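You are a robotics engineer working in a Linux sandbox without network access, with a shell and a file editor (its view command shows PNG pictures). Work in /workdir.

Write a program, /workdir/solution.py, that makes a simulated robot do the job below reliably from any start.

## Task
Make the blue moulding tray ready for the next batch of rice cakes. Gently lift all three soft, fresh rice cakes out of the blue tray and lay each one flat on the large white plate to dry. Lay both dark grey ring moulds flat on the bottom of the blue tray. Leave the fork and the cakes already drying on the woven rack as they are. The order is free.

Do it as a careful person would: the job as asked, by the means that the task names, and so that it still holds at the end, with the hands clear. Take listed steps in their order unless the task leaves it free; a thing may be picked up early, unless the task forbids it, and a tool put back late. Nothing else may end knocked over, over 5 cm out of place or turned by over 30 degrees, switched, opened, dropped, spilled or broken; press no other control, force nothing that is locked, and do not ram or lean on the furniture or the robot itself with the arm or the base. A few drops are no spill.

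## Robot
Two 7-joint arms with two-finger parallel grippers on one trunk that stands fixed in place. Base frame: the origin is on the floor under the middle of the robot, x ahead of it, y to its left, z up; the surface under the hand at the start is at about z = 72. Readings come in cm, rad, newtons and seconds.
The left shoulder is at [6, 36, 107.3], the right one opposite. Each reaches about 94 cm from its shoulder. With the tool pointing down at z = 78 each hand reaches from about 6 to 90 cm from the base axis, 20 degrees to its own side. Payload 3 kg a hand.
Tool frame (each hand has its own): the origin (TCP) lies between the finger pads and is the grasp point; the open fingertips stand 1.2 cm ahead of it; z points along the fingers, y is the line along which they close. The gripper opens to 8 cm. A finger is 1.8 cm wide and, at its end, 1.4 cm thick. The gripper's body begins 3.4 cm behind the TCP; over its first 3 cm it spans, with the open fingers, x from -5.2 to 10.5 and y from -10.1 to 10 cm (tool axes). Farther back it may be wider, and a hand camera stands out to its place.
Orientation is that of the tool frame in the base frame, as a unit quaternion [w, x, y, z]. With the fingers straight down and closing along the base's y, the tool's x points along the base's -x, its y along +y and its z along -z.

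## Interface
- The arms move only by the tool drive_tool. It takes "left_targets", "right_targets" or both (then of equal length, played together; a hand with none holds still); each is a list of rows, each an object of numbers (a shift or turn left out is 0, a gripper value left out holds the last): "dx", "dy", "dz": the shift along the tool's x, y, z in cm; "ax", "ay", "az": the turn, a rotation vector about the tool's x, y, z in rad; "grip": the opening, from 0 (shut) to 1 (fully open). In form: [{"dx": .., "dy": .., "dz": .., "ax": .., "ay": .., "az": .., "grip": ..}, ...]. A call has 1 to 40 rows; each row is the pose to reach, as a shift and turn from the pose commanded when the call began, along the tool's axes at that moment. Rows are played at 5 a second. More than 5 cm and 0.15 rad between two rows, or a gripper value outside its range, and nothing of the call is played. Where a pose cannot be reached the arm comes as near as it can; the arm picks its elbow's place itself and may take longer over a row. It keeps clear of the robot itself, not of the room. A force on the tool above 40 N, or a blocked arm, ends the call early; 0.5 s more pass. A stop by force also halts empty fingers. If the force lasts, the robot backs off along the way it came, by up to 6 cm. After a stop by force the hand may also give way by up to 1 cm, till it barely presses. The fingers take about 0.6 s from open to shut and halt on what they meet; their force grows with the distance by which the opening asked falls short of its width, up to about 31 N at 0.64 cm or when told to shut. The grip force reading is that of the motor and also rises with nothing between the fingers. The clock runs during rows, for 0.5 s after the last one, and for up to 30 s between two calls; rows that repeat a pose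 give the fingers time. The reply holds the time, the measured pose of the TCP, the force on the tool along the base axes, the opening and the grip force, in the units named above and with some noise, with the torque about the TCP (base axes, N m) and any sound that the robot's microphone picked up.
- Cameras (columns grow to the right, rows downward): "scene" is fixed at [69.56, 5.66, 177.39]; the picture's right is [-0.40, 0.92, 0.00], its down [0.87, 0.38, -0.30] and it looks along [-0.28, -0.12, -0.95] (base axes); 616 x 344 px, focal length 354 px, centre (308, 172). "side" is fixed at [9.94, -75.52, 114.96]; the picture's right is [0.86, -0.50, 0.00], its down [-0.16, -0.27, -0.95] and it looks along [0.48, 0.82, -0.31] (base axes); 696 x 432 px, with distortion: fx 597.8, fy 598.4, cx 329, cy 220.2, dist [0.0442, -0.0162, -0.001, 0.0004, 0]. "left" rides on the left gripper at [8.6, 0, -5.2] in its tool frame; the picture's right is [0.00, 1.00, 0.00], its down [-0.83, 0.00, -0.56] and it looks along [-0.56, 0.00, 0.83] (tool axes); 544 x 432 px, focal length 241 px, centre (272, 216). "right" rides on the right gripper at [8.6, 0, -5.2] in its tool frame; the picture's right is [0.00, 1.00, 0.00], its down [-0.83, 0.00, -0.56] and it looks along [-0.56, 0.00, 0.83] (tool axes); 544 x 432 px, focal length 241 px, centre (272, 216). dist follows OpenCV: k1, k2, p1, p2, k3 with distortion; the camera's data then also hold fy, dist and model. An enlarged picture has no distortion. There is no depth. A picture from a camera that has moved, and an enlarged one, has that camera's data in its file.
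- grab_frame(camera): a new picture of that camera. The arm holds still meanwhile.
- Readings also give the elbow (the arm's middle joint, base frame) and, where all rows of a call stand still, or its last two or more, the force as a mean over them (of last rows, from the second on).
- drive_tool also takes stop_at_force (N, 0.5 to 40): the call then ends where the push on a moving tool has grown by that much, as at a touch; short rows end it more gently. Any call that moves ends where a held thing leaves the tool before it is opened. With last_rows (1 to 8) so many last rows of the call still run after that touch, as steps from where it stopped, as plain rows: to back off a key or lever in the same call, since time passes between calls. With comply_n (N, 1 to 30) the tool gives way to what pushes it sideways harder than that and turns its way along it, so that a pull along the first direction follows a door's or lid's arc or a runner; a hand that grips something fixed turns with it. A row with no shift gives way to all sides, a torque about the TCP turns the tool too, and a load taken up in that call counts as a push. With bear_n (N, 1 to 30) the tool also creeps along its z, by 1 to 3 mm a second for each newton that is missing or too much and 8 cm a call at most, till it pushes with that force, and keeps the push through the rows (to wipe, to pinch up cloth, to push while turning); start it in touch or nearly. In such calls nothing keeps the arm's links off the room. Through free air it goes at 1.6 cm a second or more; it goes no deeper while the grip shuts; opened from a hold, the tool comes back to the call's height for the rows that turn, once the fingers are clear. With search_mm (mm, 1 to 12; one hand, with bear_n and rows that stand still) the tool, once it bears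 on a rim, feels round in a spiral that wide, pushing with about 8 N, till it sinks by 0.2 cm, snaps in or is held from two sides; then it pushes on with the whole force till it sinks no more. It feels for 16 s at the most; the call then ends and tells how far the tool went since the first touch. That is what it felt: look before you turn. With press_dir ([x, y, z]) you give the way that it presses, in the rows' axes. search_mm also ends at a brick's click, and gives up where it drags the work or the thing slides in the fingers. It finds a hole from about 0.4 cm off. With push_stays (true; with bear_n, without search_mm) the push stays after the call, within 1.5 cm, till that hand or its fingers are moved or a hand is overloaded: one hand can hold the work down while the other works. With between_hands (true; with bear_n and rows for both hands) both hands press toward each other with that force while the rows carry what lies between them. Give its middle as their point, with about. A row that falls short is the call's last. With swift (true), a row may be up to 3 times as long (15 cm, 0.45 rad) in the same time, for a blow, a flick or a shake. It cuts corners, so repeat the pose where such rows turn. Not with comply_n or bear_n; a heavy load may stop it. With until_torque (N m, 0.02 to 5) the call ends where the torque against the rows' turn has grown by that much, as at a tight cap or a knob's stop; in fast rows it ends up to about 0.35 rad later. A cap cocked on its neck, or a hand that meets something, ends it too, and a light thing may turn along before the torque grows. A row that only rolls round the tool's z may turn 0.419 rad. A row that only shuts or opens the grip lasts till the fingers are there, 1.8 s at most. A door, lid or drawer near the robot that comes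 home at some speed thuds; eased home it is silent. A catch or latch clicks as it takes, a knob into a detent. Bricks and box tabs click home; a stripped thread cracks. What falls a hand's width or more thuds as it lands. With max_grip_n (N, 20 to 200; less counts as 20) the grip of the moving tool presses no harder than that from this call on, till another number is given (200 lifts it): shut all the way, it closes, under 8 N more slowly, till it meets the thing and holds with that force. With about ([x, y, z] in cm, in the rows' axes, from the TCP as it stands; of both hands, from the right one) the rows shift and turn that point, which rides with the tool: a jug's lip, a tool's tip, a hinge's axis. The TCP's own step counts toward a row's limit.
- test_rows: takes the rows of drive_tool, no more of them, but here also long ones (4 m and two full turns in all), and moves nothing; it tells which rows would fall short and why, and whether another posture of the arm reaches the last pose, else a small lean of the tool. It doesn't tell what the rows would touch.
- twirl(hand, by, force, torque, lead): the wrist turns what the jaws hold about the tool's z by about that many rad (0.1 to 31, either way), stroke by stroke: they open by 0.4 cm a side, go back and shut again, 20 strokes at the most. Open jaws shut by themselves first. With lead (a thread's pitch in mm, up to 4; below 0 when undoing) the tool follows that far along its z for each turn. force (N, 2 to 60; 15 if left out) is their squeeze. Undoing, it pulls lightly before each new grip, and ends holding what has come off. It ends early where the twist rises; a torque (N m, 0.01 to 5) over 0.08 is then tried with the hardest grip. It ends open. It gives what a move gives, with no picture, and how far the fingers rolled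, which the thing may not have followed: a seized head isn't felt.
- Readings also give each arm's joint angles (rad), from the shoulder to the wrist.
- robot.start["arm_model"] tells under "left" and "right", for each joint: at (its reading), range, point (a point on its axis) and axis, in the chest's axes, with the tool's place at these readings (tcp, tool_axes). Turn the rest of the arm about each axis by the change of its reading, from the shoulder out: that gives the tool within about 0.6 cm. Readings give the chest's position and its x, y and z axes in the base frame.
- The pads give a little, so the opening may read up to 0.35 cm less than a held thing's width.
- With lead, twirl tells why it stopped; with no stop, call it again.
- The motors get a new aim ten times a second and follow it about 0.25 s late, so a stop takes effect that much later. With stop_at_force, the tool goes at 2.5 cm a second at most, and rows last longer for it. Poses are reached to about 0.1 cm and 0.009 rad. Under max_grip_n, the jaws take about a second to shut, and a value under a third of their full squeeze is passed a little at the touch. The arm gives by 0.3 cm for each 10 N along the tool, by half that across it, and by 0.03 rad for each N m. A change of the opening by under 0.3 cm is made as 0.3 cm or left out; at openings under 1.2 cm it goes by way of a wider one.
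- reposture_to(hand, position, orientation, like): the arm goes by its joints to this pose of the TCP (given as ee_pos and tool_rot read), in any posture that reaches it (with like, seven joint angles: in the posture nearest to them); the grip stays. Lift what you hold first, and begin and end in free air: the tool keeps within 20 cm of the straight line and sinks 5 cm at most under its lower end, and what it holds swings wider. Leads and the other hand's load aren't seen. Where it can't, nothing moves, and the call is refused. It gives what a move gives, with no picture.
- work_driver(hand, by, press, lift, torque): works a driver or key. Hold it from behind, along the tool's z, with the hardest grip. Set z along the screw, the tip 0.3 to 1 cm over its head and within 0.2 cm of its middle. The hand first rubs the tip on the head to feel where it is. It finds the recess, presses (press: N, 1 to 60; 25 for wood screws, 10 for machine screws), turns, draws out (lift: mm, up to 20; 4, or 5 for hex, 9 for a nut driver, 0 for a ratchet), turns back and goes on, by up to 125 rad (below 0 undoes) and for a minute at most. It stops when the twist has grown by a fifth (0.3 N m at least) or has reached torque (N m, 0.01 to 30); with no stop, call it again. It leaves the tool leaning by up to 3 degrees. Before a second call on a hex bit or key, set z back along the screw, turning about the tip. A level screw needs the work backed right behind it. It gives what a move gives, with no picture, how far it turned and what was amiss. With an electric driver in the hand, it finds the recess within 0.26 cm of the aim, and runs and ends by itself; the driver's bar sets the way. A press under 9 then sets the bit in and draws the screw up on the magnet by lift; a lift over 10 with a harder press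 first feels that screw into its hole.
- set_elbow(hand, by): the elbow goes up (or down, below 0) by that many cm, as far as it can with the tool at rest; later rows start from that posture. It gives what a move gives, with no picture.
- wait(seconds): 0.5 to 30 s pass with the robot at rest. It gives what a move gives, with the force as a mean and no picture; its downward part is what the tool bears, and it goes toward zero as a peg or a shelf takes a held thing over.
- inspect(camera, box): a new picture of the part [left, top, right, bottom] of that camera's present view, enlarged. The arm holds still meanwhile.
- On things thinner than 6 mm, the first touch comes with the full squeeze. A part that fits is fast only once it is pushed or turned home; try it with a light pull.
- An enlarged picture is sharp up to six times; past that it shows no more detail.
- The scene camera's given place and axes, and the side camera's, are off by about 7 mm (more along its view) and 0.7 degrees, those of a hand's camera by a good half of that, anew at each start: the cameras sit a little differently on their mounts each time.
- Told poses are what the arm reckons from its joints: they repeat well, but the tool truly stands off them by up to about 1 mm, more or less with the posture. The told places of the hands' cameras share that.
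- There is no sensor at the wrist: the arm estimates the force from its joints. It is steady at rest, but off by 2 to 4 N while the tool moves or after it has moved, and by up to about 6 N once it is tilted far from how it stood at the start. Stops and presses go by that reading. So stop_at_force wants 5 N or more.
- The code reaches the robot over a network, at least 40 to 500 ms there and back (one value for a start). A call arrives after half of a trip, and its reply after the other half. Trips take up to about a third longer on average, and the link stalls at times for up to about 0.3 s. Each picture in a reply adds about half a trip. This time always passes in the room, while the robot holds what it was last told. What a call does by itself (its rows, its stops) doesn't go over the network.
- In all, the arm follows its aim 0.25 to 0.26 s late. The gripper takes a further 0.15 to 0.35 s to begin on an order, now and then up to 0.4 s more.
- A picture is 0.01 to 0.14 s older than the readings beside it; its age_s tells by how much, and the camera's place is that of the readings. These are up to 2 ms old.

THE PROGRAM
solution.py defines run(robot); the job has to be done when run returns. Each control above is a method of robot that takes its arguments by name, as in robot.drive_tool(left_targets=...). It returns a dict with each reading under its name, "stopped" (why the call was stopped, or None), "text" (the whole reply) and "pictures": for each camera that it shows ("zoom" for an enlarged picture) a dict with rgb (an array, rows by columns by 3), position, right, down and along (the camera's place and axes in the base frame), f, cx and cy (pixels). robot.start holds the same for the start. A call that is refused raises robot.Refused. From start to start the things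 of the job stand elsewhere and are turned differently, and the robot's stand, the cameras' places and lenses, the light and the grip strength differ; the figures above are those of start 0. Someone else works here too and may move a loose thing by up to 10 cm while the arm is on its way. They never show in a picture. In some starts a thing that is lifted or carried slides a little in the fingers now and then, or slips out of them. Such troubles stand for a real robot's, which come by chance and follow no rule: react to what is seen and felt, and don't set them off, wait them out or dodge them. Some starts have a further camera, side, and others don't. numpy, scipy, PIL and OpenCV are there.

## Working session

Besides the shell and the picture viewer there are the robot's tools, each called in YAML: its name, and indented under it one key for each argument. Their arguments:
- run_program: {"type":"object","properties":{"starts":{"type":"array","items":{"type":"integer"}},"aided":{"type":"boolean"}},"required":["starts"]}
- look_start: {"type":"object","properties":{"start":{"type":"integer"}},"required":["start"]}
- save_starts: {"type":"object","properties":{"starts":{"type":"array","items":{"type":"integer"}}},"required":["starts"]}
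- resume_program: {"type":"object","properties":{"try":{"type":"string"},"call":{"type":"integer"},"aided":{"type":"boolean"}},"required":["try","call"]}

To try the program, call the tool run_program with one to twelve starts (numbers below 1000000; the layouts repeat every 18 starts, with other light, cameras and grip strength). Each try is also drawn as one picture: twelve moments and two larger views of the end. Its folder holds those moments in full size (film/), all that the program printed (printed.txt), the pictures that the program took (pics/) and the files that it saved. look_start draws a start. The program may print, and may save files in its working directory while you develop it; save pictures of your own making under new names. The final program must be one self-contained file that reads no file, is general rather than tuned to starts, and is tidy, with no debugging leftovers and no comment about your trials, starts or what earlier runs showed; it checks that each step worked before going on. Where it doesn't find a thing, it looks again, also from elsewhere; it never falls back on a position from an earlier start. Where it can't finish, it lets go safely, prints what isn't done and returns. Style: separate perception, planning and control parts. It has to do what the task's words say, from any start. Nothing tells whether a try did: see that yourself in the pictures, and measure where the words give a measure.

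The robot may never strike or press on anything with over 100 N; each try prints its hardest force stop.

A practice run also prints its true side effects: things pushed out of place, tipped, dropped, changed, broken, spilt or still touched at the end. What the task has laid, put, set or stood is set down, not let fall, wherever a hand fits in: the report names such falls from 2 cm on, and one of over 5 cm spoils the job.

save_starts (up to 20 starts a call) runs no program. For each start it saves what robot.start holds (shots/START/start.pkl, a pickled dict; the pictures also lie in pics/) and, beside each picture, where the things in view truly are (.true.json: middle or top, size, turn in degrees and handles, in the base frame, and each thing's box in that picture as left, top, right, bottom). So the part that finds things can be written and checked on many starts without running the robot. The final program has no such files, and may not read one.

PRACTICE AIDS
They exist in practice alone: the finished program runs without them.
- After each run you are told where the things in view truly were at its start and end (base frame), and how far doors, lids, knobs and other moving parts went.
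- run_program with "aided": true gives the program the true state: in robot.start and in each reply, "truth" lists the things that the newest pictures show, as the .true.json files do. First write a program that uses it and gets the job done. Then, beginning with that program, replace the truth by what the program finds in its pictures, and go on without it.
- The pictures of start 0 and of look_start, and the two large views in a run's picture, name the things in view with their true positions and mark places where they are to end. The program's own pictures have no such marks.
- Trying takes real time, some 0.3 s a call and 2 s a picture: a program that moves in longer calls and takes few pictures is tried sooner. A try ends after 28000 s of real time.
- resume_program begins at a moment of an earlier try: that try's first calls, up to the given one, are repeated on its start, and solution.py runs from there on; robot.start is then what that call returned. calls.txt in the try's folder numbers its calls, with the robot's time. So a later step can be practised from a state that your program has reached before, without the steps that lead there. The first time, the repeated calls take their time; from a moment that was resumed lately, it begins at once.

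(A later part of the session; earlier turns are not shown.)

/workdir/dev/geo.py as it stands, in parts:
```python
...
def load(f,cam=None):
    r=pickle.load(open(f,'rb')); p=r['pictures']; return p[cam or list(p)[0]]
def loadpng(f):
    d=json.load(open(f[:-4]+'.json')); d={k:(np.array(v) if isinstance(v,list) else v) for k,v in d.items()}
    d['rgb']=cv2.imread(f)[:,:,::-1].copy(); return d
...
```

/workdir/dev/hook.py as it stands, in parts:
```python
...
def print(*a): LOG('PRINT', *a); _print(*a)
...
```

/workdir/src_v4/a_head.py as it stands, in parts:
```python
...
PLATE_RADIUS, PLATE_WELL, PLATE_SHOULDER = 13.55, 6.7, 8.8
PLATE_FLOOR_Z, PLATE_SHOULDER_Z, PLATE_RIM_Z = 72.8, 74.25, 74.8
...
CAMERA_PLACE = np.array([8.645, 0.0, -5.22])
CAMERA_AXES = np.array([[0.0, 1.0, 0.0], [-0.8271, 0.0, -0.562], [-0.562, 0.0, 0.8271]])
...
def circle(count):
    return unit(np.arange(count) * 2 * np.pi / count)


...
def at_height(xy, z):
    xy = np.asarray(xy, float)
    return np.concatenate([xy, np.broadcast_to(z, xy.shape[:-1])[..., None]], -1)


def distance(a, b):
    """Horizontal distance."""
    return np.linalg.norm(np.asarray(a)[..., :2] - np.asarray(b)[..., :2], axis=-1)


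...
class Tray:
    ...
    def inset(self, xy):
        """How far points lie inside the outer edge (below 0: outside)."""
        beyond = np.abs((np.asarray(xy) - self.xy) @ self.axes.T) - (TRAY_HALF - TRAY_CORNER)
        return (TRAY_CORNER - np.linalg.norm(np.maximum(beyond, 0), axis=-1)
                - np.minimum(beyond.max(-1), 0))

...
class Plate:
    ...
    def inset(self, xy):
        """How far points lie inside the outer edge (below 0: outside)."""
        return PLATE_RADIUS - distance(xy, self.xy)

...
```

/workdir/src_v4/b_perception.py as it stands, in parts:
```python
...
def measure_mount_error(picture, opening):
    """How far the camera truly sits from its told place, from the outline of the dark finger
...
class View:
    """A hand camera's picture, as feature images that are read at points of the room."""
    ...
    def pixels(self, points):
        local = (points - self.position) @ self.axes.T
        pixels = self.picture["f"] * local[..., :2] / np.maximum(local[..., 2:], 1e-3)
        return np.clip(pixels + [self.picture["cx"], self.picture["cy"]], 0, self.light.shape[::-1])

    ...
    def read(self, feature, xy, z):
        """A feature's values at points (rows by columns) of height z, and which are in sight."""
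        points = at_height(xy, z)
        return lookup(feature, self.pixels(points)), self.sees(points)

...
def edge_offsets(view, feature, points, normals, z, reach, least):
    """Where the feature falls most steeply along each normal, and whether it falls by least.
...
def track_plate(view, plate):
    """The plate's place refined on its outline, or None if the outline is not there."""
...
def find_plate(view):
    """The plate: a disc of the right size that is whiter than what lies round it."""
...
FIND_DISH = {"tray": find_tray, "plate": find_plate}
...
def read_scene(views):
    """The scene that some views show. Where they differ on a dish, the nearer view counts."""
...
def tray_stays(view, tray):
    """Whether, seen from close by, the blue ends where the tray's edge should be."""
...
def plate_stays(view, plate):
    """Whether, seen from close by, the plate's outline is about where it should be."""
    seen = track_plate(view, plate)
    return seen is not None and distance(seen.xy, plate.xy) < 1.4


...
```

```bash
cd /workdir && cat src/c_planning.py src/d_control.py
```

```text
# ------------------------------------------------------------------------------ planning

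CARRY_Z, SURVEY_Z, TURNING_DISTANCE = 80.8, 112.0, 54.0
TILTS = [(0, 0.025), (0, -0.025)] + [(pitch, 0) for pitch in np.arange(-0.7, 0.35, 0.1)]
CROWDING_COSTS = {0.2: 12.0, 0.6: 2.5, 1.0: 1.0, 1.6: 0.4}
HIGHEST_COST, NO_PLACE_COST = 16.0, 150.0


@dataclass
class Pose:
    """A pose of the TCP. Its angles are heading, pitch and roll. With all three 0 the fingers
    point down and the camera looks ahead; a pitch below 0 raises the camera."""
    position: np.ndarray
    angles: np.ndarray

    def raised(self, by):
        return Pose(self.position + [0, 0, by], self.angles)

    def aloft(self):
        """The pose itself, or straight above it at the height at which things are carried."""
        return self.raised(max(CARRY_Z - self.position[2], 0))


def rotation(angles):
    return Rotation.from_euler("ZYX", np.multiply(angles, [1, -1, 1])).as_matrix() * [-1, 1, -1]


def shoulder(side):
    return SHOULDER * [1, SIDES[side], 1]


def nearer_side(*places):
    return min(SIDES, key=lambda side: distance(np.array(places), shoulder(side)).max())


def middle_heading(side, position):
    """The heading in the middle of the range through which the wrist can turn at a place."""
    offset = position - shoulder(side)
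    return np.arctan2(offset[..., 1], offset[..., 0]) - SIDES[side] * WRIST_TURN_MIDDLE


def reachable(side, position, angles, slack=0.0):
    along = rotation(angles)[..., 2]
    offset = position - shoulder(side)
    aside = offset - along * (offset * along).sum(-1, keepdims=True)
    aside /= np.linalg.norm(aside, axis=-1, keepdims=True)
    stretch = np.linalg.norm(offset - WRIST_BACK * along - WRIST_ASIDE * aside, axis=-1)
    twist = np.abs(angles[..., 0] - middle_heading(side, position))
    return ((WRIST_REACH[0] - slack < stretch) & (stretch < WRIST_REACH[1] + slack)
            & (twist < WRIST_TURN + slack / 4))


def camera_pose(xy, pitch):
    """The pose that puts the hand's camera high above a place."""
    angles = np.array([0.0, pitch, 0.0])
    return Pose(at_height(xy, SURVEY_Z) - rotation(angles) @ CAMERA_PLACE, angles)


def park_pose(side):
    return Pose(np.array([60.0, 45.0 * SIDES[side], 105.0]), np.zeros(3))


def hand_outline(narrow, wide):
    """Points on the underside of the hand, with the fingers anywhere between two openings."""
    def slab(x_range, y_range, z, step):
        ticks = [np.linspace(low, high, int(np.ceil((high - low) / step)) + 1)
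                 for low, high in (x_range, y_range)]
        return at_height(list(product(*ticks)), z)

    finger = np.concatenate([slab((-half, half), (narrow / 2, wide / 2 + thickness), z, step)
                             for z, half, thickness, step in
                             ((1.2, 0.9, 1.4, 0.5), (-0.4, 1.0, 1.9, 1.0), (-1.9, 1.3, 2.6, 1.0))])
    body = [slab((-2.0, 2.0), (-9.6, 9.6), -3.45, 1.0),
            slab((-3.2, 3.2), (-10.1, 10.1), -4.5, 2.0),
            slab((-5.2, -3.2), (-5.0, 5.0), -4.5, 1.2),
            slab((3.2, 10.3), (-2.5, 2.5), -4.9, 1.2)]
    return np.concatenate([finger, finger * [1, -1, 1], *body])


class Terrain:
    """A height map of all that the hand could meet round a place."""
    HALF, STEP = 30, 0.2

    def __init__(self, scene, centre):
        xy = grid(centre, self.HALF, self.STEP)
        self.corner = xy[0, 0]
        height = np.full(xy.shape[:2], RACK_Z)
        for dish in scene.dishes.values():
            height = np.maximum(height, np.where(dish.inset(xy) > 0, dish.height(xy), 0))
        drying = [Thing(CAKE, "rack", place, RACK_Z) for place in scene.drying]
        for thing in scene.things + drying:
            if distance(thing.xy, centre) < self.HALF:
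                covered = distance(xy, thing.xy) < thing.kind.radius
                height[covered] = np.maximum(height[covered], thing.ground + thing.kind.height)
        np.maximum.at(height, self._cells(scene.clutter), scene.clutter[:, 2])
        self.widened = {margin: cv2.dilate(height, disc(margin, self.STEP))
                        for margin in CROWDING_COSTS}

    def _cells(self, points):
        cells = np.round((points[..., :2] - self.corner) / self.STEP).astype(int)
        cells = np.clip(cells, 0, round(2 * self.HALF / self.STEP))
        return cells[..., 0], cells[..., 1]

    def crowding(self, points):
        """For each set of points, a cost that grows as they come near to anything."""
        cells = self._cells(points)
        depths = {margin: (height[cells] - points[..., 2]).max(-1)
                  for margin, height in self.widened.items()}
        return sum(cost * np.clip(depths[margin] / 0.3, 0, 1)
                   for margin, cost in CROWDING_COSTS.items())


@dataclass(frozen=True)
class Stance:
    """How the fingers stand round a thing: their range of openings, how far ahead of the TCP its
    middle lies, and the gaps under the fingertips that will do, each with a cost."""
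    openings: tuple
    depth: float
    gaps: dict


def grasp_stance(kind):
    return Stance((2 * kind.radius, kind.approach), 0.55, {0.02: 0.0, 0.37: 6.3})


def release_stance(kind):
    return Stance((kind.release - 1.2, kind.release), 1.3,
                  {kind.gap + more: 5 * more for more in (0.0, 0.4, 0.8, 1.3)})


class HandPlanner:
    """Chooses how the hand of one side stands with its fingers round a place. It prefers room,
    and angles like the given ones. Balks are earlier poses that could not be taken; their
    headings are shunned."""

    def __init__(self, side, terrain, stance, like, balks):
        self.side, self.terrain, self.balks = side, terrain, balks
        options = np.array([(heading, *tilt, *gap) for heading, tilt, gap in
                            product(np.arange(-4.5, 4.6, 0.15), TILTS, stance.gaps.items())])
        changes = np.abs(options[:, :3] - like)
        costs = changes @ [0.12, 5.0, 120.0] + 2.0 * (changes[:, 1] > 0.05) + options[:, 4]
        order = np.argsort(costs)
        self.angles, self.costs = options[order, :3], costs[order]
        turns = rotation(self.angles)
        self.outlines = hand_outline(*stance.openings) @ turns.transpose(0, 2, 1)
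        self.offsets = -stance.depth * turns[..., 2]
        self.offsets[:, 2] = options[order, 3] - self.outlines[..., 2].min(1)

    def best(self, xy, ground):
        """The cheapest pose and its cost; None and infinity where there is none."""
        positions = at_height(xy, ground) + self.offsets
        costs = self.costs.copy()
        for balk in self.balks:
            if distance(balk.position, xy) < 2:
                costs += 4 * (np.abs(np.sin(self.angles[:, 0] - balk.angles[0])) < 0.4)
        options = np.flatnonzero(reachable(self.side, positions, self.angles))
        pose, least = None, HIGHEST_COST
        for batch in np.split(options, range(60, len(options), 60)):
            if not len(batch) or self.costs[batch[0]] >= least:
                break
            outlines = self.outlines[batch] + positions[batch, None]
            totals = costs[batch] + self.terrain.crowding(outlines)
            if totals.min() < least:
                chosen = batch[totals.argmin()]
                pose, least = Pose(positions[chosen], self.angles[chosen]), totals.min()
        return pose, least if pose else np.inf


def side_for(scene, thing):
    return nearer_side(thing.xy, scene.dishes[thing.kind.destination].xy)


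def plan_grasp(scene, thing, side, heading, balks):
    """The pose in which to take a thing, and its cost."""
    terrain = Terrain(scene.without(thing), thing.xy)
    planner = HandPlanner(side, terrain, grasp_stance(thing.kind), (heading, 0, 0), balks)
    return planner.best(thing.xy, thing.ground)


def spot_options(scene, kind):
    """Places in the destination where a thing could lie flat, and a cost for each."""
    dish = scene.dishes[kind.destination]
    if kind is CAKE:
        radii = np.array([2.0, 3.7, 4.2, 4.7])
        spots = (dish.xy + radii[:, None, None] * circle(24)).reshape(-1, 2)
        return spots, np.repeat([1.0, 0.0, 0.5, 3.0], 24)
    spots = dish.xy + grid((0, 0), 10, 2.5).reshape(-1, 2) @ dish.axes
    spots = spots[dish.inset(spots) > dish.floor_inset + kind.radius + 1.0]
    return spots, 0.05 * distance(spots, dish.xy)


def gap_cost(gap):
    """The cost of a gap between a laid thing and its neighbour."""
    return np.interp(gap, [0.1, 0.2, 0.6, 1.3, 3.0], [2 * NO_PLACE_COST, 12.0, 3.0, 0.3, 0.0])


def plan_set_down(scene, kind, side, like, balks):
    """The pose in which to lay a thing down so that room is left for those still to come."""
    dish, laid = scene.dishes[kind.destination], scene.on(kind.destination)
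    spots, costs = spot_options(scene, kind)
    for thing in laid:
        costs = costs + gap_cost(distance(spots, thing.xy) - kind.radius - thing.kind.radius)
    to_clutter = distance(spots[:, None], scene.clutter).min(1, initial=np.inf)
    costs = costs + gap_cost(to_clutter - kind.radius - 1.0)
    spots, costs = spots[costs < HIGHEST_COST], costs[costs < HIGHEST_COST]
    planner = HandPlanner(side, Terrain(scene, dish.xy), release_stance(kind), like, balks)
    plans = [planner.best(spot, scene.ground(kind.destination, spot)) for spot in spots]
    costs = costs + [cost for _, cost in plans]
    if not np.isfinite(costs).any():
        raise NoRoom(f"no free place in reach for a {kind.name}")
    costs = np.minimum(costs, NO_PLACE_COST)
    to_come = np.clip(kind.count - sum(thing.kind is kind for thing in laid), 1, len(spots))
    sets = np.array(list(combinations(range(len(spots)), to_come)))
    totals = costs[sets].sum(1)
    for first, second in combinations(sets.T, 2):
        totals += gap_cost(distance(spots[first], spots[second]) - 2 * kind.radius)
    chosen = [plans[index][0] for index in sets[totals.argmin()] if plans[index][0]]
    return min(chosen, key=lambda pose: (pose.angles[1], -distance(pose.position, shoulder(side))))


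def lies_well(scene, thing):
    """Whether a thing lies on the level floor of its destination, and on nothing else."""
    if thing.support != thing.kind.destination:
        return False
    dish, radius = scene.dishes[thing.support], thing.kind.radius
    overhang = 1.2 if thing.kind is CAKE else 0.2
    return (dish.inset(thing.xy) > dish.floor_inset + radius - overhang
            and (distance(scene.clutter, thing.xy) > radius + OUTLINE_BLUR + 0.25).all()
            and all(distance(thing.xy, other.xy) > 0.85 * (radius + other.kind.radius)
                    for other in scene.on(thing.support) if other is not thing))


def next_in_turn(scene, things, to_lay_anew, balks):
    """Cakes come before rings. Of these, first come those that must be laid anew, then those
    still to be brought, and last those that only seem to lie badly; among equals the easiest."""
    def turn(thing):
        return (thing.kind is RING, not thing.among(to_lay_anew),
                thing.support == thing.kind.destination)

    return min((thing for thing in things if turn(thing) == min(map(turn, things))),
               key=lambda thing: plan_grasp(scene, thing, side_for(scene, thing), 0, balks)[1])


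def route(side, start, goal):
    """Poses from start to goal, over all that stands on the work top. If the hand cannot turn
    within reach on the straight way, it turns at an easy distance from the shoulder."""
    start, goal = start.aloft(), goal.aloft()
    if all(reachable(side, pose.position, pose.angles, slack=0.4)
           for pose in eased_path([start, goal], 2.0, 0.1)):
        return [start, goal]
    outward = ((start.position + goal.position) / 2 - shoulder(side))[:2]
    place = at_height(shoulder(side)[:2] + TURNING_DISTANCE * outward / np.linalg.norm(outward),
                      max(start.position[2], goal.position[2]))
    return [start, Pose(place, start.angles), Pose(place, goal.angles), goal]


def eased_path(poses, step, turn):
    """Poses along straight legs that start and end gently, at most step and turn apart."""
    knots = np.array([[*pose.position, *pose.angles] for pose in poses])
    legs = np.diff(knots, axis=0)
    efforts = np.maximum(np.linalg.norm(legs[:, :3], axis=1) / step,
                         np.abs(legs[:, 3:]).sum(1) / turn)
    marks = np.concatenate([[0], np.cumsum(efforts + 1e-6)])
    speeds = np.ones(int(np.ceil(marks[-1])) + 3)
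    for count, share in enumerate((0.25, 0.5, 0.75)[:len(speeds) // 2]):
        speeds[[count, -1 - count]] = share
    samples = np.cumsum(speeds) * marks[-1] / speeds.sum()
    rows = np.column_stack([np.interp(samples, marks, column) for column in knots.T])
    return [Pose(row[:3], row[3:]) for row in rows]


# ------------------------------------------------------------------------------- control

FREE, LOADED, CAREFUL, CREEP = (4.0, 0.13), (1.8, 0.1), (0.5, 0.03), (0.15, 0.03)
ROWS_PER_CALL, TURN_PER_CALL = 40, 2.6
TOUCH_FORCE, BUMP_FORCE, GRIP_FORCE = 5, 10, 20
WOUND_UP = 1.5


def tool_row(start, pose):
    """A pose as a shift and a turn along the tool's axes at the start."""
    into_tool = rotation(start.angles).T
    shift = into_tool @ (pose.position - start.position)
    turn = Rotation.from_matrix(into_tool @ rotation(pose.angles)).as_rotvec()
    return dict(zip(("dx", "dy", "dz", "ax", "ay", "az"), map(float, [*shift, *turn])))


class Arm:
    """One arm with its gripper and its camera. Paces are (cm, rad) for each row."""

    def __init__(self, robot, side):
        self.robot, self.side, self.readings = robot, side, robot.start
        self.mount_errors = []
        self.load = None

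    @property
    def pose(self):
        position = np.array(self.readings[f"{self.side}_ee_pos"], float)
        turn = Rotation.from_quat(np.roll(self.readings[f"{self.side}_tool_rot"], -1)).as_matrix()
        angles = Rotation.from_matrix(turn * [-1, 1, -1]).as_euler("ZYX") * [1, -1, 1]
        middle = middle_heading(self.side, position)
        angles[0] = middle + (angles[0] - middle + np.pi) % (2 * np.pi) - np.pi
        return Pose(position, angles)

    @property
    def opening(self):
        return self.readings[f"{self.side}_width"]

    def look(self):
        picture = self.robot.grab_frame(camera=self.side)["pictures"][self.side]
        if self.opening > FULL_OPENING - 0.15 and len(self.mount_errors) < 4:
            self.mount_errors.append(measure_mount_error(picture, FULL_OPENING))
        mount_error = max(self.mount_errors, key=lambda entry: entry[1], default=[np.zeros(3)])[0]
        return View(picture, mount_error, self.opening, self.load is not None)

    def _drive(self, rows, **options):
        self.readings = self.robot.drive_tool(**{f"{self.side}_targets": rows}, **options)
        return not self.readings["stopped"]

    def is_at(self, pose):
        return (np.linalg.norm(self.pose.position - pose.position) < 1.0
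                and np.abs(self.pose.angles - pose.angles).sum() < 0.1)

    def follow(self, poses, pace, **options):
        """Go through the poses. False if the hand was stopped or fell short."""
        path = eased_path([self.pose, *poses], *pace)
        while path:
            start, leg = self.pose, [path.pop(0)]
            while (path and len(leg) < ROWS_PER_CALL
                   and np.abs(path[0].angles - start.angles).sum() < TURN_PER_CALL):
                leg.append(path.pop(0))
            if not (self._drive([tool_row(start, pose) for pose in leg], **options)
                    and self.is_at(leg[-1])):
                return False
        return True

    def travel(self, goal):
        """Go to a pose, or above it if it lies under the carrying height. Whether it got there."""
        return self.follow(route(self.side, self.pose, goal), LOADED if self.load else FREE)

    def unwind(self):
        """If the arm has wound itself up, take a posture like its first. For free air only."""
        first, now = (readings[f"{self.side}_joint angles"]
                      for readings in (self.robot.start, self.readings))
        if np.abs(np.subtract(now, first))[:3].max() > WOUND_UP:
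            with suppress(self.robot.Refused):
                self.readings = self.robot.reposture_to(
                    hand=self.side, position=self.readings[f"{self.side}_ee_pos"],
                    orientation=self.readings[f"{self.side}_tool_rot"], like=first)

    def rise(self, by):
        return self.follow([self.pose.raised(by)], CAREFUL)

    def descend(self, goal, beyond, tolerance):
        """Lower the hand to a pose, or by so much beyond it, unless it touches something first.
        False if that happened more than the tolerance above the pose."""
        self.follow([goal.raised(tolerance + 0.6)], CAREFUL, stop_at_force=BUMP_FORCE)
        for _ in range(2):
            self.follow([goal.raised(-beyond)], CREEP, stop_at_force=TOUCH_FORCE)
            if self.pose.position[2] < goal.position[2] + tolerance:
                return True
        return False

    def set_opening(self, width, **options):
        """Open or close the fingers; the order is repeated if they fall short of it."""
        way = np.sign(width - self.opening)
        for _ in range(2):
            self._drive([{"grip": width / FULL_OPENING}], **options)
            if width == 0 or way * (width - self.opening) < 0.2:
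                return
```

```bash
cd /workdir && cat src/e_job.py; cat dev/rp.py; cat dev/build.sh; cat dev/hook.py
```

```text
# ----------------------------------------------------------------------------------- job

FIRST_LOOKS = [((55, -3), -0.1), ((35, -5), -0.35)]
FURTHER_LOOKS = [((62, -14), -0.1), ((35, 7), -0.35), ((35, -17), -0.35), ((26, -5), -0.45),
                 ((60, 14), -0.2), ((48, -5), -0.45)]
LOOK_AHEAD = {"tray": 0.0, "plate": 15.0}
ATTEMPTS_PER_THING, ATTEMPTS_IN_ALL = 4, 24


class Job:
    def __init__(self, robot):
        self.arms = {side: Arm(robot, side) for side in SIDES}
        self.arm = self.arms["left"]
        self.scene = Scene()
        self.drying = None
        self.balks = []
        self.attempts = []
        self.before_loss = None
        self.to_lay_anew = []
        self.overturned = False

    def park(self):
        self.arm.travel(park_pose(self.arm.side))
        self.arm.unwind()

    def use(self, side):
        """Work with this arm; the other one is parked first."""
        if side != self.arm.side:
            self.park()
            self.arm = self.arms[side]

    def survey(self):
        """Look over the whole work place, from further places while something is missing."""
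        views = []
        looks = sorted(FIRST_LOOKS, key=lambda look: distance(look[0], self.arm.pose.position))
        for xy, pitch in looks + FURTHER_LOOKS:
            pose = camera_pose(xy, pitch)
            if not reachable(self.arm.side, pose.position, pose.angles):
                self.use(nearer_side(xy))
            self.arm.travel(pose)
            views.append(self.arm.look())
            self.arm.unwind()
            if len(views) >= len(FIRST_LOOKS):
                self.scene = read_scene(views)
                if not missing(self.scene):
                    break
        if self.drying is None:
            self.drying = self.scene.drying
        elif missing(self.scene) == [CAKE.name]:
            add_stray_cakes(views, self.scene, self.drying)
        if self.before_loss is not None:
            self.to_lay_anew += [thing for thing in self.scene.things
                                 if not thing.among(self.before_loss)]
            self.before_loss = None

    def waiting(self):
        """The things still to be laid, with those that have fallen or leave others no room."""
        return [thing for thing in self.scene.things if thing.kind.destination in self.scene.dishes
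                and (thing.among(self.to_lay_anew) or not lies_well(self.scene, thing))]

    def attempts_on(self, thing):
        return sum(other.kind is thing.kind and other.among([thing]) for other in self.attempts)

    def grasp_for(self, thing, heading):
        pose, _ = plan_grasp(self.scene, thing, self.arm.side, heading, self.balks)
        if pose is None:
            raise StepFailed(f"there is no way to take the {thing.kind.name}")
        return pose

    def approach(self, thing):
        """Bring the hand above a thing and look closely. Gives the thing as seen, and the grasp,
        which is turned as nearly as may be like the hand that will lay it down."""
        self.use(side_for(self.scene, thing))
        set_down = plan_set_down(self.scene.without(thing), thing.kind, self.arm.side,
                                 (0, 0, 0), self.balks)
        pose = self.grasp_for(thing, set_down.angles[0])
        for _ in range(3):
            self.go_above(pose)
            hover = pose
            in_sight = observe(self.arm.look(), self.scene, thing.support, [thing.kind])
            seen = next((other for other in in_sight if other.among([thing])), None)
            if seen is None:
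                self.balks.append(hover)
                raise StepFailed(f"the {thing.kind.name} is not where it was")
            thing, pose = seen, self.grasp_for(seen, hover.angles[0])
            if np.abs(pose.angles - hover.angles).sum() < 0.5:
                break
        return thing, pose

    def go_above(self, pose):
        if not self.arm.travel(pose):
            self.balks.append(pose)
            raise StepFailed(f"the {self.arm.side} hand did not get to where it was sent")

    def lower(self, pose, beyond, tolerance):
        """Lower the hand to a pose. False if it met something on its way down."""
        if not self.arm.descend(pose, beyond, tolerance):
            self.balks.append(pose)
            self.arm.rise(2.5)
            return False
        return True

    def lift_cake(self, cake):
        """Close on a cake and raise it a little. Whether it comes along."""
        arm = self.arm
        hold = CAKE_HOLDS[np.clip(self.attempts_on(cake), 1, len(CAKE_HOLDS)) - 1]
        arm.set_opening(hold + 0.45)
        arm.set_opening(hold)
        arm.rise(1.2)
        before = arm.look()
        arm.rise(0.7)
        after = arm.look()
        held = shows_rice(after) and cake_slide(before, after) < 0.35
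        self.overturned |= held and shows_underside(after)
        return held

    def lift_ring(self):
        """Close on a ring and raise it a little. Whether it is held across; if not, whatever
        the fingers have is lowered again."""
        arm = self.arm
        arm.rise(RING.gap)
        arm.set_opening(0, max_grip_n=GRIP_FORCE)
        start = arm.pose
        arm.rise(1.5)
        if arm.opening > 2 * RING.radius - 0.8:
            return True
        arm.follow([start], CREEP, stop_at_force=TOUCH_FORCE)
        return False

    def take(self, thing, pose):
        """Grip a thing with the fingertips on the ground beside it."""
        self.arm.set_opening(thing.kind.approach)
        self.go_above(pose)
        if not self.lower(pose, beyond=0.7, tolerance=0.6):
            raise StepFailed("the hand met something on its way down")
        self.scene.things.remove(thing)
        self.arm.load = thing.kind
        if not (self.lift_cake(thing) if thing.kind is CAKE else self.lift_ring()):
            self.balks.append(pose)
            raise StepFailed(f"the {thing.kind.name} did not come up with the hand")
        self.to_lay_anew = [other for other in self.to_lay_anew if not other.among([thing])]

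    def carry_to(self, pose):
        """Carry the load to a pose and look from there; None if the hand did not get there."""
        arm, kind = self.arm, self.arm.load
        arrived = arm.travel(pose)
        view = arm.look()
        if not (shows_rice(view) if kind is CAKE else arm.opening > RING.radius):
            arm.load = None
            raise StepFailed(f"the {kind.name} slipped out of the hand")
        return view if arrived else None

    def find_again(self, name):
        """Look for a dish, and what lies in it, with the load in the hand. Whether it has moved."""
        known, count = self.scene.dishes[name], len(self.scene.on(name))
        looks = sorted(FIRST_LOOKS + FURTHER_LOOKS,
                       key=lambda look: distance(look[0], known.xy - [LOOK_AHEAD[name], 0]))
        for pose in [self.arm.pose.raised(12)] + [camera_pose(*look) for look in looks]:
            view = reachable(self.arm.side, pose.position, pose.angles) and self.carry_to(pose)
            dish = view and FIND_DISH[name](view)
            if dish:
                self.scene.dishes[name] = dish
                self.scene.clear(name)
                if len(observe(view, self.scene, name, (CAKE, RING))) >= count:
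                    return distance(dish.xy, known.xy) > 1
        raise StepFailed(f"the {name} is not to be found")

    def lay(self, pose, from_above):
        """Lower the load to a pose. False if it met something on its way down. Just short of the
        floor it must still sit in the fingers as it did in the view from above."""
        arm, kind = self.arm, self.arm.load
        self.go_above(pose)
        arm.follow([pose.raised(2.0)], CAREFUL, stop_at_force=BUMP_FORCE)
        slipped = (cake_slide(from_above, arm.look()) > 0.6 if kind is CAKE
                   else arm.opening < RING.radius)
        if slipped:
            self.let_go()
            raise StepFailed(f"the {kind.name} slipped on its way down")
        return self.lower(pose, *((0, 0.15) if kind is CAKE else (0.9, 1.2)))

    def bring_down(self, like):
        """Carry the load to its destination, look there, and lower it to the floor."""
        kind, name, sure = self.arm.load, self.arm.load.destination, False
        for _ in range(6):
            hover = plan_set_down(self.scene, kind, self.arm.side, like, self.balks)
            view = self.carry_to(hover)
            if view is None:
                self.balks.append(hover)
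            elif sure or DISH_STAYS[name](view, self.scene.dishes[name]):
                observe(view, self.scene, name, [kind])
                like = (hover.angles[0], *like[1:])
                pose = plan_set_down(self.scene, kind, self.arm.side, like, self.balks)
                if self.lay(pose, view):
                    return
                sure = False
            else:
                sure = not self.find_again(name)
        raise StepFailed(f"the {kind.name} could not be brought to the {name}")

    def let_go(self):
        """Open the hand where it is, and raise it."""
        arm = self.arm
        if arm.load:
            arm.set_opening(arm.load.release)
            arm.load = None
        arm.follow([arm.pose.raised(2.5)], CAREFUL)
        arm.follow([arm.pose.aloft()], LOADED)
        arm.set_opening(FULL_OPENING)

    def transfer(self, thing):
        """Move a thing to its destination. If that fails, it is put back."""
        thing, pose = self.approach(thing)
        if thing not in self.waiting():
            return
        try:
            self.take(thing, pose)
            self.before_loss = list(self.scene.things)
            try:
                self.bring_down(pose.angles)
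            except StepFailed:
                if self.arm.load:
                    self.arm.travel(pose)
                    self.arm.descend(pose, 0.7, 0.6)
                raise
        finally:
            self.let_go()
        self.before_loss = None

    def work(self):
        """Survey and move one thing, in turns. Each survey also checks the move before it: what
        does not lie well is taken again."""
        self.use("right")
        while True:
            self.survey()
            waiting = [thing for thing in self.waiting()
                       if self.attempts_on(thing) < ATTEMPTS_PER_THING]
            if not waiting or len(self.attempts) == ATTEMPTS_IN_ALL:
                return
            thing = next_in_turn(self.scene, waiting, self.to_lay_anew, self.balks)
            self.attempts.append(thing)
            try:
                self.transfer(thing)
            except StepFailed as failure:
                print(f"Looking again: {failure}.")
                if isinstance(failure, NoRoom):
                    self.to_lay_anew += self.scene.on(thing.kind.destination)

    def shortcomings(self):
        return ([f"{name} not found" for name in missing(self.scene)]
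                + [f"a {thing.kind.name} does not lie well in the {thing.kind.destination}"
                   for thing in self.scene.things if not lies_well(self.scene, thing)]
                + (["a rice cake lies upside down"] if self.overturned else []))


def run(robot):
    job = Job(robot)
    for step in (job.work, job.park):
        try:
            step()
        except robot.Refused as refusal:
            print(f"Stopped: {refusal}.")
    shortcomings = job.shortcomings()
    print("Not done: " + "; ".join(shortcomings) + "." if shortcomings else
          "Done: the cakes lie on the plate and the rings in the tray.")
"""replay helpers: the looks of a run with their readings"""
import sys,glob,re,ast,os; sys.path.insert(0,'/workdir/dev')
import geo,numpy as np
def LOG(*a): pass
exec(''.join(open(f).read() for f in sorted(glob.glob('/workdir/src/[a-e]_*.py'))))
np.set_printoptions(precision=2,suppress=True,linewidth=200)
def looks(d):
    fs=[f for f in sorted(glob.glob(d+'/pics/*.png')) if not os.path.basename(f).startswith('000')]
    L=open(d+'/log.txt').read().split('\n'); w={'l':8.,'r':8.}; out=[]; me={}
    for i,l in enumerate(L):
        m=re.match(r'\d+ t [\d.]+ ([lr]) .* w ([\d.]+) ',l)
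        if m: w[m.group(1)]=float(m.group(2))
        m=re.match(r'(\d+) LOOK (\w+) (.*)',l)
        if m:
            h=m.group(2)[0]
            mm=re.search(r'measure_mount_error \(array\(\[(.*?)\]\), np.float64\((.*?)\)',L[i+1])
            if mm: me.setdefault(h,[]).append((float(mm.group(2)),[float(x) for x in mm.group(1).split(',')]))
            out.append(dict(n=int(m.group(1)),side=m.group(2),w=w[h],truth=ast.literal_eval(m.group(3)),me=np.array(max(me[h])[1]) if h in me else None,nxt=L[i+1:i+4]))
    assert len(out)==len(fs),(d,len(out),len(fs))
    for o,f in zip(out,fs):
        o['f']=f; o['z']=geo.loadpng(f)['position'][2]
    for o in out:
        if o['me'] is None: o['me']=np.array(max(me[o['side'][0]])[1])
    return out
def view(o): return View(geo.loadpng(o['f']),o['me'],o['w'],o['w']<6.1)
#!/bin/bash
# build.sh [dev-hook files...]: final file when no hook is given
cd /workdir
if [ $# -eq 0 ]; then cat src/[a-e]_*.py | grep -v '# DEV$' > solution.py; else cat src/[a-e]_*.py "$@" > solution.py; fi
python3 -m pyflakes solution.py 2>/dev/null; python3 -c "import ast;ast.parse(open('solution.py').read())"; wc -l solution.py


# ---- dev hook
import pickle, traceback, time as _time
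np.set_printoptions(precision=2, suppress=True, linewidth=200)
_log = []
def LOG(*a):
    _log.append(' '.join(str(x) for x in a))
    with open('log.txt', 'a') as f: f.write(_log[-1] + '\n')
class _Spy:
    def __init__(s, r): s.r = r; s.n = 0; s.start = r.start; s.Refused = r.Refused
    def grab_frame(s, camera):
        s.n += 1; rep = s.r.grab_frame(camera=camera)
        t = [(x['name'][:5], x.get('centre', x.get('top'))) for x in rep.get('truth', []) if 'drying' not in x['name']]
        LOG(s.n, 'LOOK', camera, t)
        return rep
    def reposture_to(s, **k):
        s.n += 1; h = k['hand']
        try: rep = s.r.reposture_to(**k)
        except s.Refused as e:
            LOG(s.n, 'PRINT reposture refused', e); raise
        LOG('PRINT', s.n, 'reposture', rep['clock'], rep[h + '_ee_pos'], 'J', np.array(rep[h + '_joint angles']), rep['stopped']); return rep
    def drive_tool(s, **k):
        s.n += 1; rep = s.r.drive_tool(**k); h = 'left' if 'left_targets' in k else 'right'
        q = Rotation.from_quat(np.roll(rep[h + '_tool_rot'], -1)).as_matrix()
        a = Rotation.from_matrix(q * [-1, 1, -1]).as_euler('ZYX') * [1, -1, 1]
        LOG(s.n, 't', rep['clock'], h[0], len(k[h + '_targets']), {x: y for x, y in k.items() if 'targets' not in x} or '', rep[h + '_ee_pos'], a, 'F', rep[h + '_contact_force'], 'w', rep[h + '_width'], rep[h + '_finger_force'], 'J', np.array(rep[h + '_joint angles']), (rep['stopped'] or '')[:110], [l for l in rep['text'].split('\n') if 'sound' in l.lower() or 'short' in l.lower()] or '')
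        return rep
def _wrap(name, fmt):
    f = globals()[name]
    def g(*a, **k):
        t = _time.process_time(); r = f(*a, **k); LOG('  ', name, fmt(r, *a), 'cpu %.1f' % (_time.process_time() - t)); return r
    globals()[name] = g
_th = lambda ts: [(t.kind.name[:4], t.support, str(t.xy), round(float(t.match), 2)) for t in ts]
_wrap('read_scene', lambda r, *a: (r.dishes, _th(r.things)))
_wrap('plan_grasp', lambda r, *a: r)
_wrap('plan_set_down', lambda r, *a: r)
_wrap('plate_stays', lambda r, v, p: (r, p, track_plate(v, p)))
DISH_STAYS['plate'] = plate_stays
_wrap('measure_mount_error', lambda r, *a: r)
_obs = observe
def observe(view, scene, support, kinds):
    r = _obs(view, scene, support, kinds)
    if view.position[2] < 100: LOG('   observe', support, _th(r), len(scene.clutter))
    return r
_run = run
_print = print
def print(*a): LOG('PRINT', *a); _print(*a)
def run(robot):
    try: _run(_Spy(robot))
    except Exception:
        LOG(traceback.format_exc()); raise
```

```bash
cd /workdir && ls runs | tail -25; ls runs/035_start118 runs/035_start118/pics | head -80; cat runs/035_start118/printed.txt; cat dev/ev_plate.py; cat dev/geo.py; cat dev/pics.py
```

```text
032_start98
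032_start99
033_start100
033_start101
033_start102
033_start98
033_start99
034_start106
034_start107
034_start108
034_start109
034_start110
034_start111
034_start112
034_start113
034_start114
035_start115
035_start116
035_start117
035_start118
035_start119
035_start120
035_start121
035_start122
035_start123
runs/035_start118:
calls.txt
film
film.png
pics
printed.txt
solution.py

runs/035_start118/pics:
000_left.json
000_left.png
000_right.json
000_right.png
000_scene.json
000_scene.png
000_side.json
000_side.png
003_right.json
003_right.png
006_right.json
006_right.png
009_right.json
009_right.png
019_right.json
019_right.png
021_right.json
021_right.png
024_right.json
024_right.png
028_right.json
028_right.png
036_right.json
036_right.png
042_right.json
042_right.png
045_right.json
045_right.png
048_right.json
048_right.png
058_right.json
058_right.png
060_right.json
060_right.png
068_right.json
068_right.png
070_right.json
070_right.png
073_right.json
073_right.png
087_right.json
087_right.png
089_right.json
089_right.png
092_right.json
092_right.png
105_right.json
105_right.png
107_right.json
107_right.png
110_right.json
110_right.png
112_right.json
112_right.png
114_right.json
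114_right.png
124_right.json
124_right.png
126_right.json
126_right.png
129_right.json
129_right.png
132_right.json
132_right.png
141_right.json
141_right.png
144_right.json
144_right.png
146_right.json
146_right.png
155_right.json
Looking again: the rice cake slipped out of the hand.
Looking again: the rice cake did not come up with the hand.
Looking again: the hand met something on its way down.
Looking again: the hand met something on its way down.
Looking again: there is no way to take the rice cake.
Not done: a rice cake does not lie well in the plate.
exec(open('/workdir/dev/rp.py').read())
data=[]
for d in sorted(glob.glob('/workdir/runs/01[0-9]_start*')):
    for o in looks(d):
        pl=[t[1] for t in o['truth'] if t[0]=='dinne']
        if not pl or o['z']<84: continue
        pl=Plate(np.array(pl[0][:2])); v=view(o)
        cakes=[np.array(t[1][:2]) for t in o['truth'] if t[0]=='fresh' and t[1][2]<74.5 and distance(t[1],pl.xy)<12]
        vis=[v.sees(at_height(c+2.5*circle(8),73.5)).all() for c in cakes]
        if v.sees(at_height(pl.xy+4*circle(8),73)).sum()>=3: data.append((o,v,pl,cakes,vis))
print(len(data))
base=cake_feature
def run_all(tag):
    st={}
    for o,v,pl,cakes,vis in data:
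        rng=np.linalg.norm(v.position-[*pl.xy,73]); k='close' if rng<25 else 'mid' if rng<52 else 'far'
        s=st.setdefault(k,dict(n=0,hit=0,fp=0,e=[],m=[]))
        T=find_things(v,Scene({'plate':pl}),CAKE,'plate')
        for c,w in zip(cakes,vis):
            if w:
                s['n']+=1; t=min(T,key=lambda t:distance(t.xy,c),default=None)
                if t and distance(t.xy,c)<1.3: s['hit']+=1; s['e'].append(distance(t.xy,c)); s['m'].append(t.match)
        s['fp']+=sum(all(distance(t.xy,c)>1.3 for c in cakes) for t in T)
    print(tag,{k:(s['hit'],s['n'],'fp',s['fp'],round(float(np.mean(s['e'])),2),round(float(np.mean(s['m'])),2)) for k,s in sorted(st.items())})
if __name__=='__main__':
  run_all('base')
  for gw,ww,cw,con in [(1,3,0,1.3),(1,2,4,1.3),(1,2,4,1.6),(0.5,2,4,1.0),(1,0,6,1.1),(1,3,6,1.8)]:
    def cake_feature(view,support,place,z):
        if support!='plate': return base(view,support,place,z)
        scale=view.picture['f']/((at_height(place,z)-view.position)@view.axes[2])
        return gw*np.log(view.grain(place,z)+0.004)-blur(ww*view.white+cw*view.cool,0.15*scale),con
    run_all((gw,ww,cw,con))
import pickle, numpy as np, cv2, json
def load(f,cam=None):
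    r=pickle.load(open(f,'rb')); p=r['pictures']; return p[cam or list(p)[0]]
def loadpng(f):
    d=json.load(open(f[:-4]+'.json')); d={k:(np.array(v) if isinstance(v,list) else v) for k,v in d.items()}
    d['rgb']=cv2.imread(f)[:,:,::-1].copy(); return d
def proj(p,X):
    X=np.asarray(X,float)-p['position']; z=X@p['along']
    return np.stack([p['cx']+p['f']*(X@p['right'])/z,p['cy']+p.get('fy',p['f'])*(X@p['down'])/z],-1)
def back(p,uv,z):
    uv=np.asarray(uv,float); d=p['along']+((uv[...,0:1]-p['cx'])/p['f'])*p['right']+((uv[...,1:2]-p['cy'])/p.get('fy',p['f']))*p['down']
    return p['position']+d*((z-p['position'][2])/d[...,2:3])
def ortho(p,x0,x1,y0,y1,z,res=.1):
    xs=np.arange(x0,x1,res); ys=np.arange(y0,y1,res)
    X,Y=np.meshgrid(xs,ys,indexing='ij'); P=np.stack([X,Y,np.full_like(X,z)],-1)
    uv=proj(p,P).astype(np.float32)-.5
    return cv2.remap(p['rgb'],uv[...,0],uv[...,1],cv2.INTER_LINEAR)
"""python3 dev/pics.py COLS SCALE RUN:START:n,n ... (picture numbers; a-b ranges)"""
import sys,glob,cv2,numpy as np,os
cols,scale=int(sys.argv[1]),float(sys.argv[2]); ims=[]
for a in sys.argv[3:]:
    r,s,ns=a.split(':'); d=f'/workdir/runs/{r}_start{s}/pics/'
    files=sorted(f for f in glob.glob(d+'*.png') if ('left' in f or 'right' in f) and not os.path.basename(f).startswith('000'))
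    for n in ns.split(','):
        lo,hi=(map(int,n.split('-')) if '-' in n else (int(n),int(n)))
        for f in files:
            k=int(os.path.basename(f).split('_')[0])
            if lo<=k<=hi:
                im=cv2.imread(f); cv2.putText(im,f'{s}:{k}',(5,30),0,1.0,(0,255,255),2); ims.append(im)
while len(ims)%cols: ims.append(ims[0]*0)
cv2.imwrite('/tmp/o.png',cv2.resize(np.vstack([np.hstack(ims[i:i+cols]) for i in range(0,len(ims),cols)]),None,fx=scale,fy=scale,interpolation=cv2.INTER_AREA))
```

```bash
cd /workdir && cat runs/035_start118/calls.txt | head -50; cat > /tmp/t1.py <<'EOF'
exec(open('/workdir/dev/rp.py').read())
d='/workdir/runs/035_start118/pics/'
me=[]
for n in (3,6,9):
    p=geo.loadpng(d+f'{n:03d}_right.png'); me.append(measure_mount_error(p,8.0))
print(me)
m=max(me,key=lambda e:e[1])[0]
vs=[View(geo.loadpng(d+f'{n:03d}_right.png'),m,8.0) for n in (3,6)]
sc=read_scene(vs); print(sc.dishes)
pl=sc.dishes['plate']
ims=[]
for n in (24,28):
    v=View(geo.loadpng(d+f'{n:03d}_right.png'),m,4.05,True)
    print(n,v.position,plate_stays(v,pl),track_plate(v,pl),find_plate(v))
    im=cv2.resize(v.picture['rgb'][:,:,::-1].copy(),None,fx=1.6,fy=1.6)
    for c,xy in (((0,0,255),pl.xy),((0,255,0),np.array([77.7,-4.0]))):
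        for r,z in ((PLATE_RADIUS,PLATE_RIM_Z),(PLATE_WELL,PLATE_FLOOR_Z)):
            for u in v.pixels(at_height(xy+r*circle(96),z)): cv2.circle(im,tuple((u*1.6).astype(int)),2,c,-1)
    ims.append(im)
cv2.imwrite('/tmp/o.png',np.hstack(ims))
EOF
python3 /tmp/t1.py
```

```text
1 2.4 s drive_tool
2 5.0 s drive_tool
3 5.1 s grab_frame
4 7.6 s drive_tool
5 7.7 s grab_frame
6 12.3 s drive_tool
7 12.5 s grab_frame
8 13.9 s drive_tool
9 15.3 s drive_tool
10 19.1 s drive_tool
11 22.3 s drive_tool
12 23.5 s drive_tool
13 25.0 s drive_tool
14 26.8 s drive_tool
15 26.9 s grab_frame
16 28.5 s drive_tool
17 28.6 s grab_frame
18 35.2 s drive_tool
19 35.3 s grab_frame
20 37.4 s drive_tool
21 40.4 s drive_tool
22 40.5 s grab_frame
23 42.3 s drive_tool
24 44.1 s drive_tool
25 45.7 s drive_tool
26 48.1 s drive_tool
27 52.3 s drive_tool
28 52.4 s grab_frame
29 54.9 s drive_tool
30 56.2 s drive_tool
31 57.6 s drive_tool
32 60.6 s drive_tool
33 60.7 s grab_frame
34 63.2 s drive_tool
35 63.3 s grab_frame
36 68.5 s drive_tool
37 68.6 s grab_frame
38 69.9 s drive_tool
39 71.3 s drive_tool
40 74.9 s drive_tool
41 77.5 s drive_tool
42 79.3 s drive_tool
43 81.0 s drive_tool
44 82.7 s drive_tool
45 82.8 s grab_frame
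46 84.4 s drive_tool
47 84.5 s grab_frame
48 85.8 s drive_tool
49 88.1 s drive_tool
50 89.9 s drive_tool
[(array([-0.08, -0.14,  0.5 ]), np.float64(0.43383949995040894)), (array([-0.08, -0.14,  0.5 ]), np.float64(0.5066434144973755)), (array([-0.07, -0.14,  0.51]), np.float64(0.5156611204147339))]
{'tray': Tray(xy=array([38.69, -2.98]), yaw=np.float64(1.5857104873591266)), 'plate': Plate(xy=array([ 75.92, -10.12]))}
24 [ 71.13 -10.27  85.51] True Plate(xy=array([ 76.53, -10.16])) Plate(xy=array([ 76.6 , -10.16]))
28 [ 71.02 -10.32  81.18] False None None
```

View /tmp/o.png

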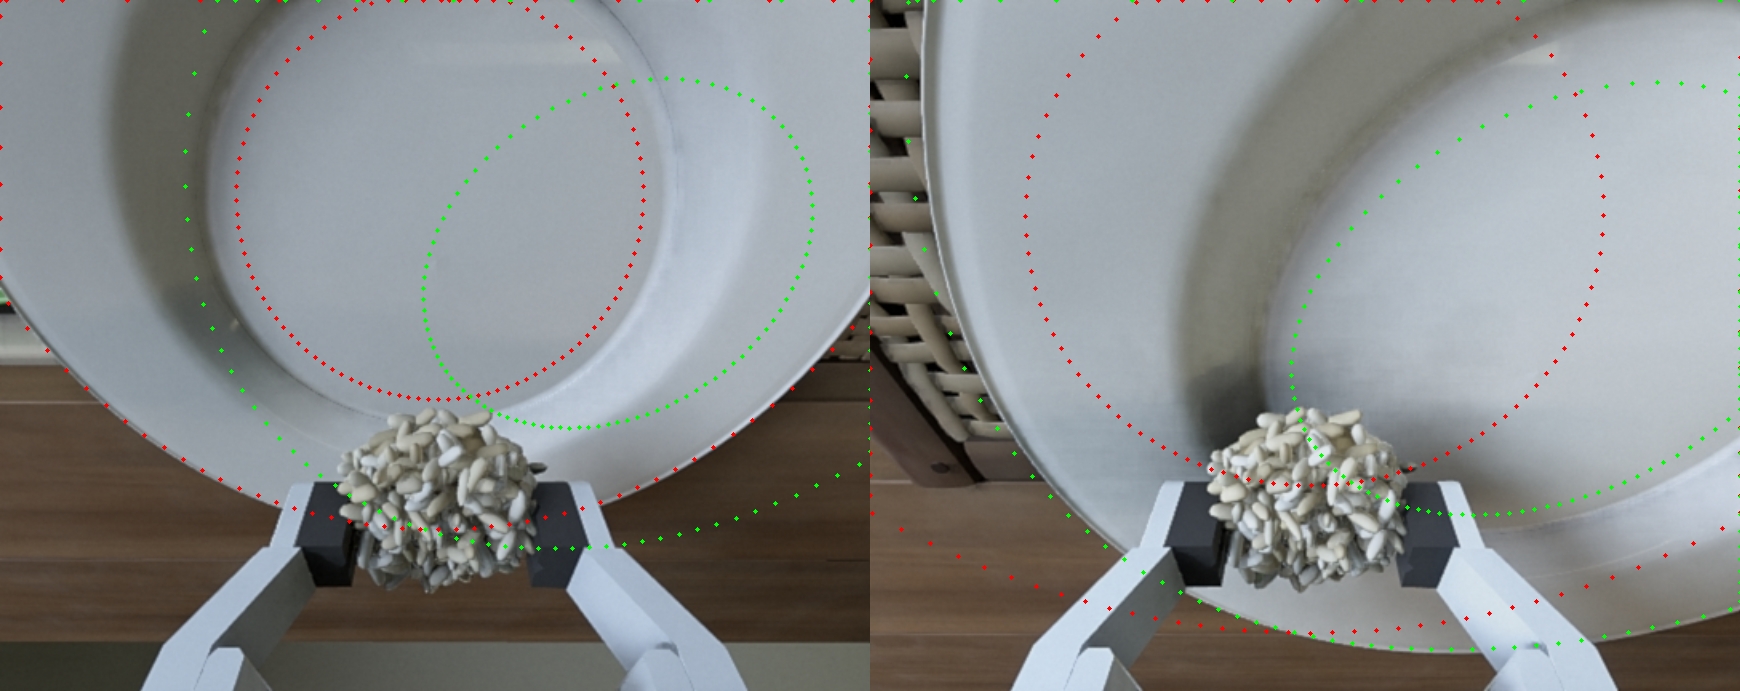

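```bash
cd /workdir && cat > dev/low_data.py <<'EOF'
"""collect the low looks (just above set-down) of unaided runs with the scene the program had"""
exec(open('/workdir/dev/rp.py').read())
import pickle
from multiprocessing import Pool
def tcp(p):
    ax=np.array([p['right'],p['down'],p['along']]); return p['position']-(CAMERA_AXES@CAMERA_PLACE)@ax
def one(d):
    fs=[f for f in sorted(glob.glob(d+'/pics/*.png')) if not os.path.basename(f).startswith('000')]
    P=[geo.loadpng(f) for f in fs]; side=[f.split('_')[-1][:-4] for f in fs]; me={}
    for p,s in zip(P,side):
        if p['position'][2]>110 and len(me.setdefault(s,[]))<3: me[s].append(measure_mount_error(p,8.0))
    me={s:max(v,key=lambda e:e[1])[0] for s,v in me.items()}
    out=[]; dishes={}; sv=[]
    for i,(f,p,s) in enumerate(zip(fs,P,side)):
        if s not in me: continue
        if p['position'][2]>110:
            sv.append(View(p,me[s],8.0)); continue
        if len(sv)>=2:
            dishes={}
            for name,find in FIND_DISH.items():
                sg={distance(v.position,x.xy):x for v,x in zip(sv,map(find,sv)) if x}
                if sg: dishes[name]=sg[min(sg)]
        sv=[]
        t,t0=tcp(p),tcp(P[i-1])
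        if t[2]<78.5 and abs(t0[2]-80.8)<0.3 and i>=2 and tcp(P[i-2])[2]<100:
            for name,x in dishes.items():
                if x.inset(t[:2])>3 and (name=='plate' or i+1==len(P) or P[i+1]['position'][2]>85):
                    out.append(dict(f=f,hover=fs[i-1],me=me[s],name=name,xy=x.xy,yaw=getattr(x,'yaw',0),t=t))
    return out
if __name__=='__main__':
    with Pool(8) as pool: R=pool.map(one,sorted(glob.glob('/workdir/runs/03[45]_start*')))
    R=sum(R,[]); pickle.dump(R,open('/tmp/low.pkl','wb')); print(len(R),sum(r['name']=='plate' for r in R))
EOF
nproc; time python3 dev/low_data.py
cat > /tmp/t2.py <<'EOF'
exec(open('/workdir/dev/rp.py').read())
import pickle
R=pickle.load(open('/tmp/low.pkl','rb'))
for r in R:
    v=View(geo.loadpng(r['f']),r['me'],4.05 if r['name']=='plate' else 5.8,True)
    if r['name']=='plate':
        pl=Plate(r['xy']); n=circle(96); o,f,s=edge_offsets(v,v.white,pl.xy+PLATE_RADIUS*n,n,PLATE_RIM_Z,1.5,0.06)
        print(r['f'][14:],'plate',round(r['t'][2],1),s.sum(),f.sum(),plate_stays(v,pl))
    else: print(r['f'][14:],'tray',round(r['t'][2],1),tray_stays(v,Tray(r['xy'],r['yaw'])))
EOF
python3 /tmp/t2.py
```

```text
2
54 54
034_start106/pics/028_right.png plate 76.5 11 11 False
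034_start106/pics/062_right.png plate 76.6 11 11 False
034_start106/pics/097_right.png plate 76.5 7 7 False
034_start107/pics/028_right.png plate 76.5 12 12 False
034_start107/pics/063_right.png plate 76.5 9 9 False
034_start107/pics/098_right.png plate 76.6 4 4 False
034_start108/pics/028_right.png plate 76.5 11 11 False
034_start108/pics/062_right.png plate 76.4 11 11 False
034_start108/pics/098_right.png plate 76.5 7 7 False
034_start109/pics/028_right.png plate 76.6 14 14 False
034_start109/pics/063_right.png plate 76.5 13 13 False
034_start109/pics/098_right.png plate 76.6 8 8 False
034_start110/pics/030_right.png plate 76.5 13 13 False
034_start110/pics/065_right.png plate 76.5 13 13 False
034_start110/pics/099_right.png plate 76.6 15 15 False
034_start111/pics/028_right.png plate 76.5 12 12 False
034_start111/pics/063_right.png plate 76.5 10 10 False
034_start111/pics/098_right.png plate 76.7 9 9 False
034_start112/pics/028_right.png plate 76.5 11 11 False
034_start112/pics/062_right.png plate 76.6 12 12 False
034_start112/pics/096_right.png plate 76.5 11 11 False
034_start113/pics/029_right.png plate 77.6 40 40 True
034_start113/pics/065_right.png plate 77.2 39 39 True
034_start113/pics/101_right.png plate 76.7 9 9 False
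034_start114/pics/054_right.png plate 76.3 18 18 False
034_start114/pics/088_right.png plate 76.4 12 12 False
035_start115/pics/028_right.png plate 76.5 15 15 False
035_start115/pics/062_right.png plate 76.6 12 12 False
035_start115/pics/097_right.png plate 76.6 13 13 False
035_start116/pics/028_right.png plate 76.5 14 14 False
035_start116/pics/063_right.png plate 76.5 13 13 False
035_start116/pics/102_right.png plate 76.6 13 13 False
035_start117/pics/028_right.png plate 76.5 14 14 False
035_start117/pics/062_right.png plate 76.5 14 14 False
035_start117/pics/098_right.png plate 76.5 10 10 False
035_start118/pics/028_right.png plate 76.5 12 2 False
035_start118/pics/132_right.png plate 76.5 9 9 False
035_start118/pics/170_right.png plate 76.6 13 13 False
035_start119/pics/028_right.png plate 76.5 12 12 False
035_start119/pics/063_right.png plate 76.5 10 10 False
035_start119/pics/097_right.png plate 76.6 13 13 False
035_start120/pics/027_right.png plate 76.5 13 13 False
035_start120/pics/062_right.png plate 76.5 13 13 False
035_start120/pics/096_right.png plate 76.7 10 10 False
035_start121/pics/028_right.png plate 76.5 14 14 False
035_start121/pics/062_right.png plate 76.6 14 14 False
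035_start121/pics/096_right.png plate 76.6 9 9 False
035_start122/pics/027_right.png plate 76.5 12 12 False
035_start122/pics/062_right.png plate 76.5 10 10 False
035_start122/pics/097_right.png plate 76.6 7 7 False
035_start123/pics/028_right.png plate 76.5 14 6 False
035_start123/pics/050_right.png plate 76.6 14 4 False
035_start123/pics/085_left.png plate 76.4 7 7 False
035_start123/pics/123_left.png plate 76.5 12 12 False
real	0m16.671s
user	0m27.367s
sys	0m4.568s
```

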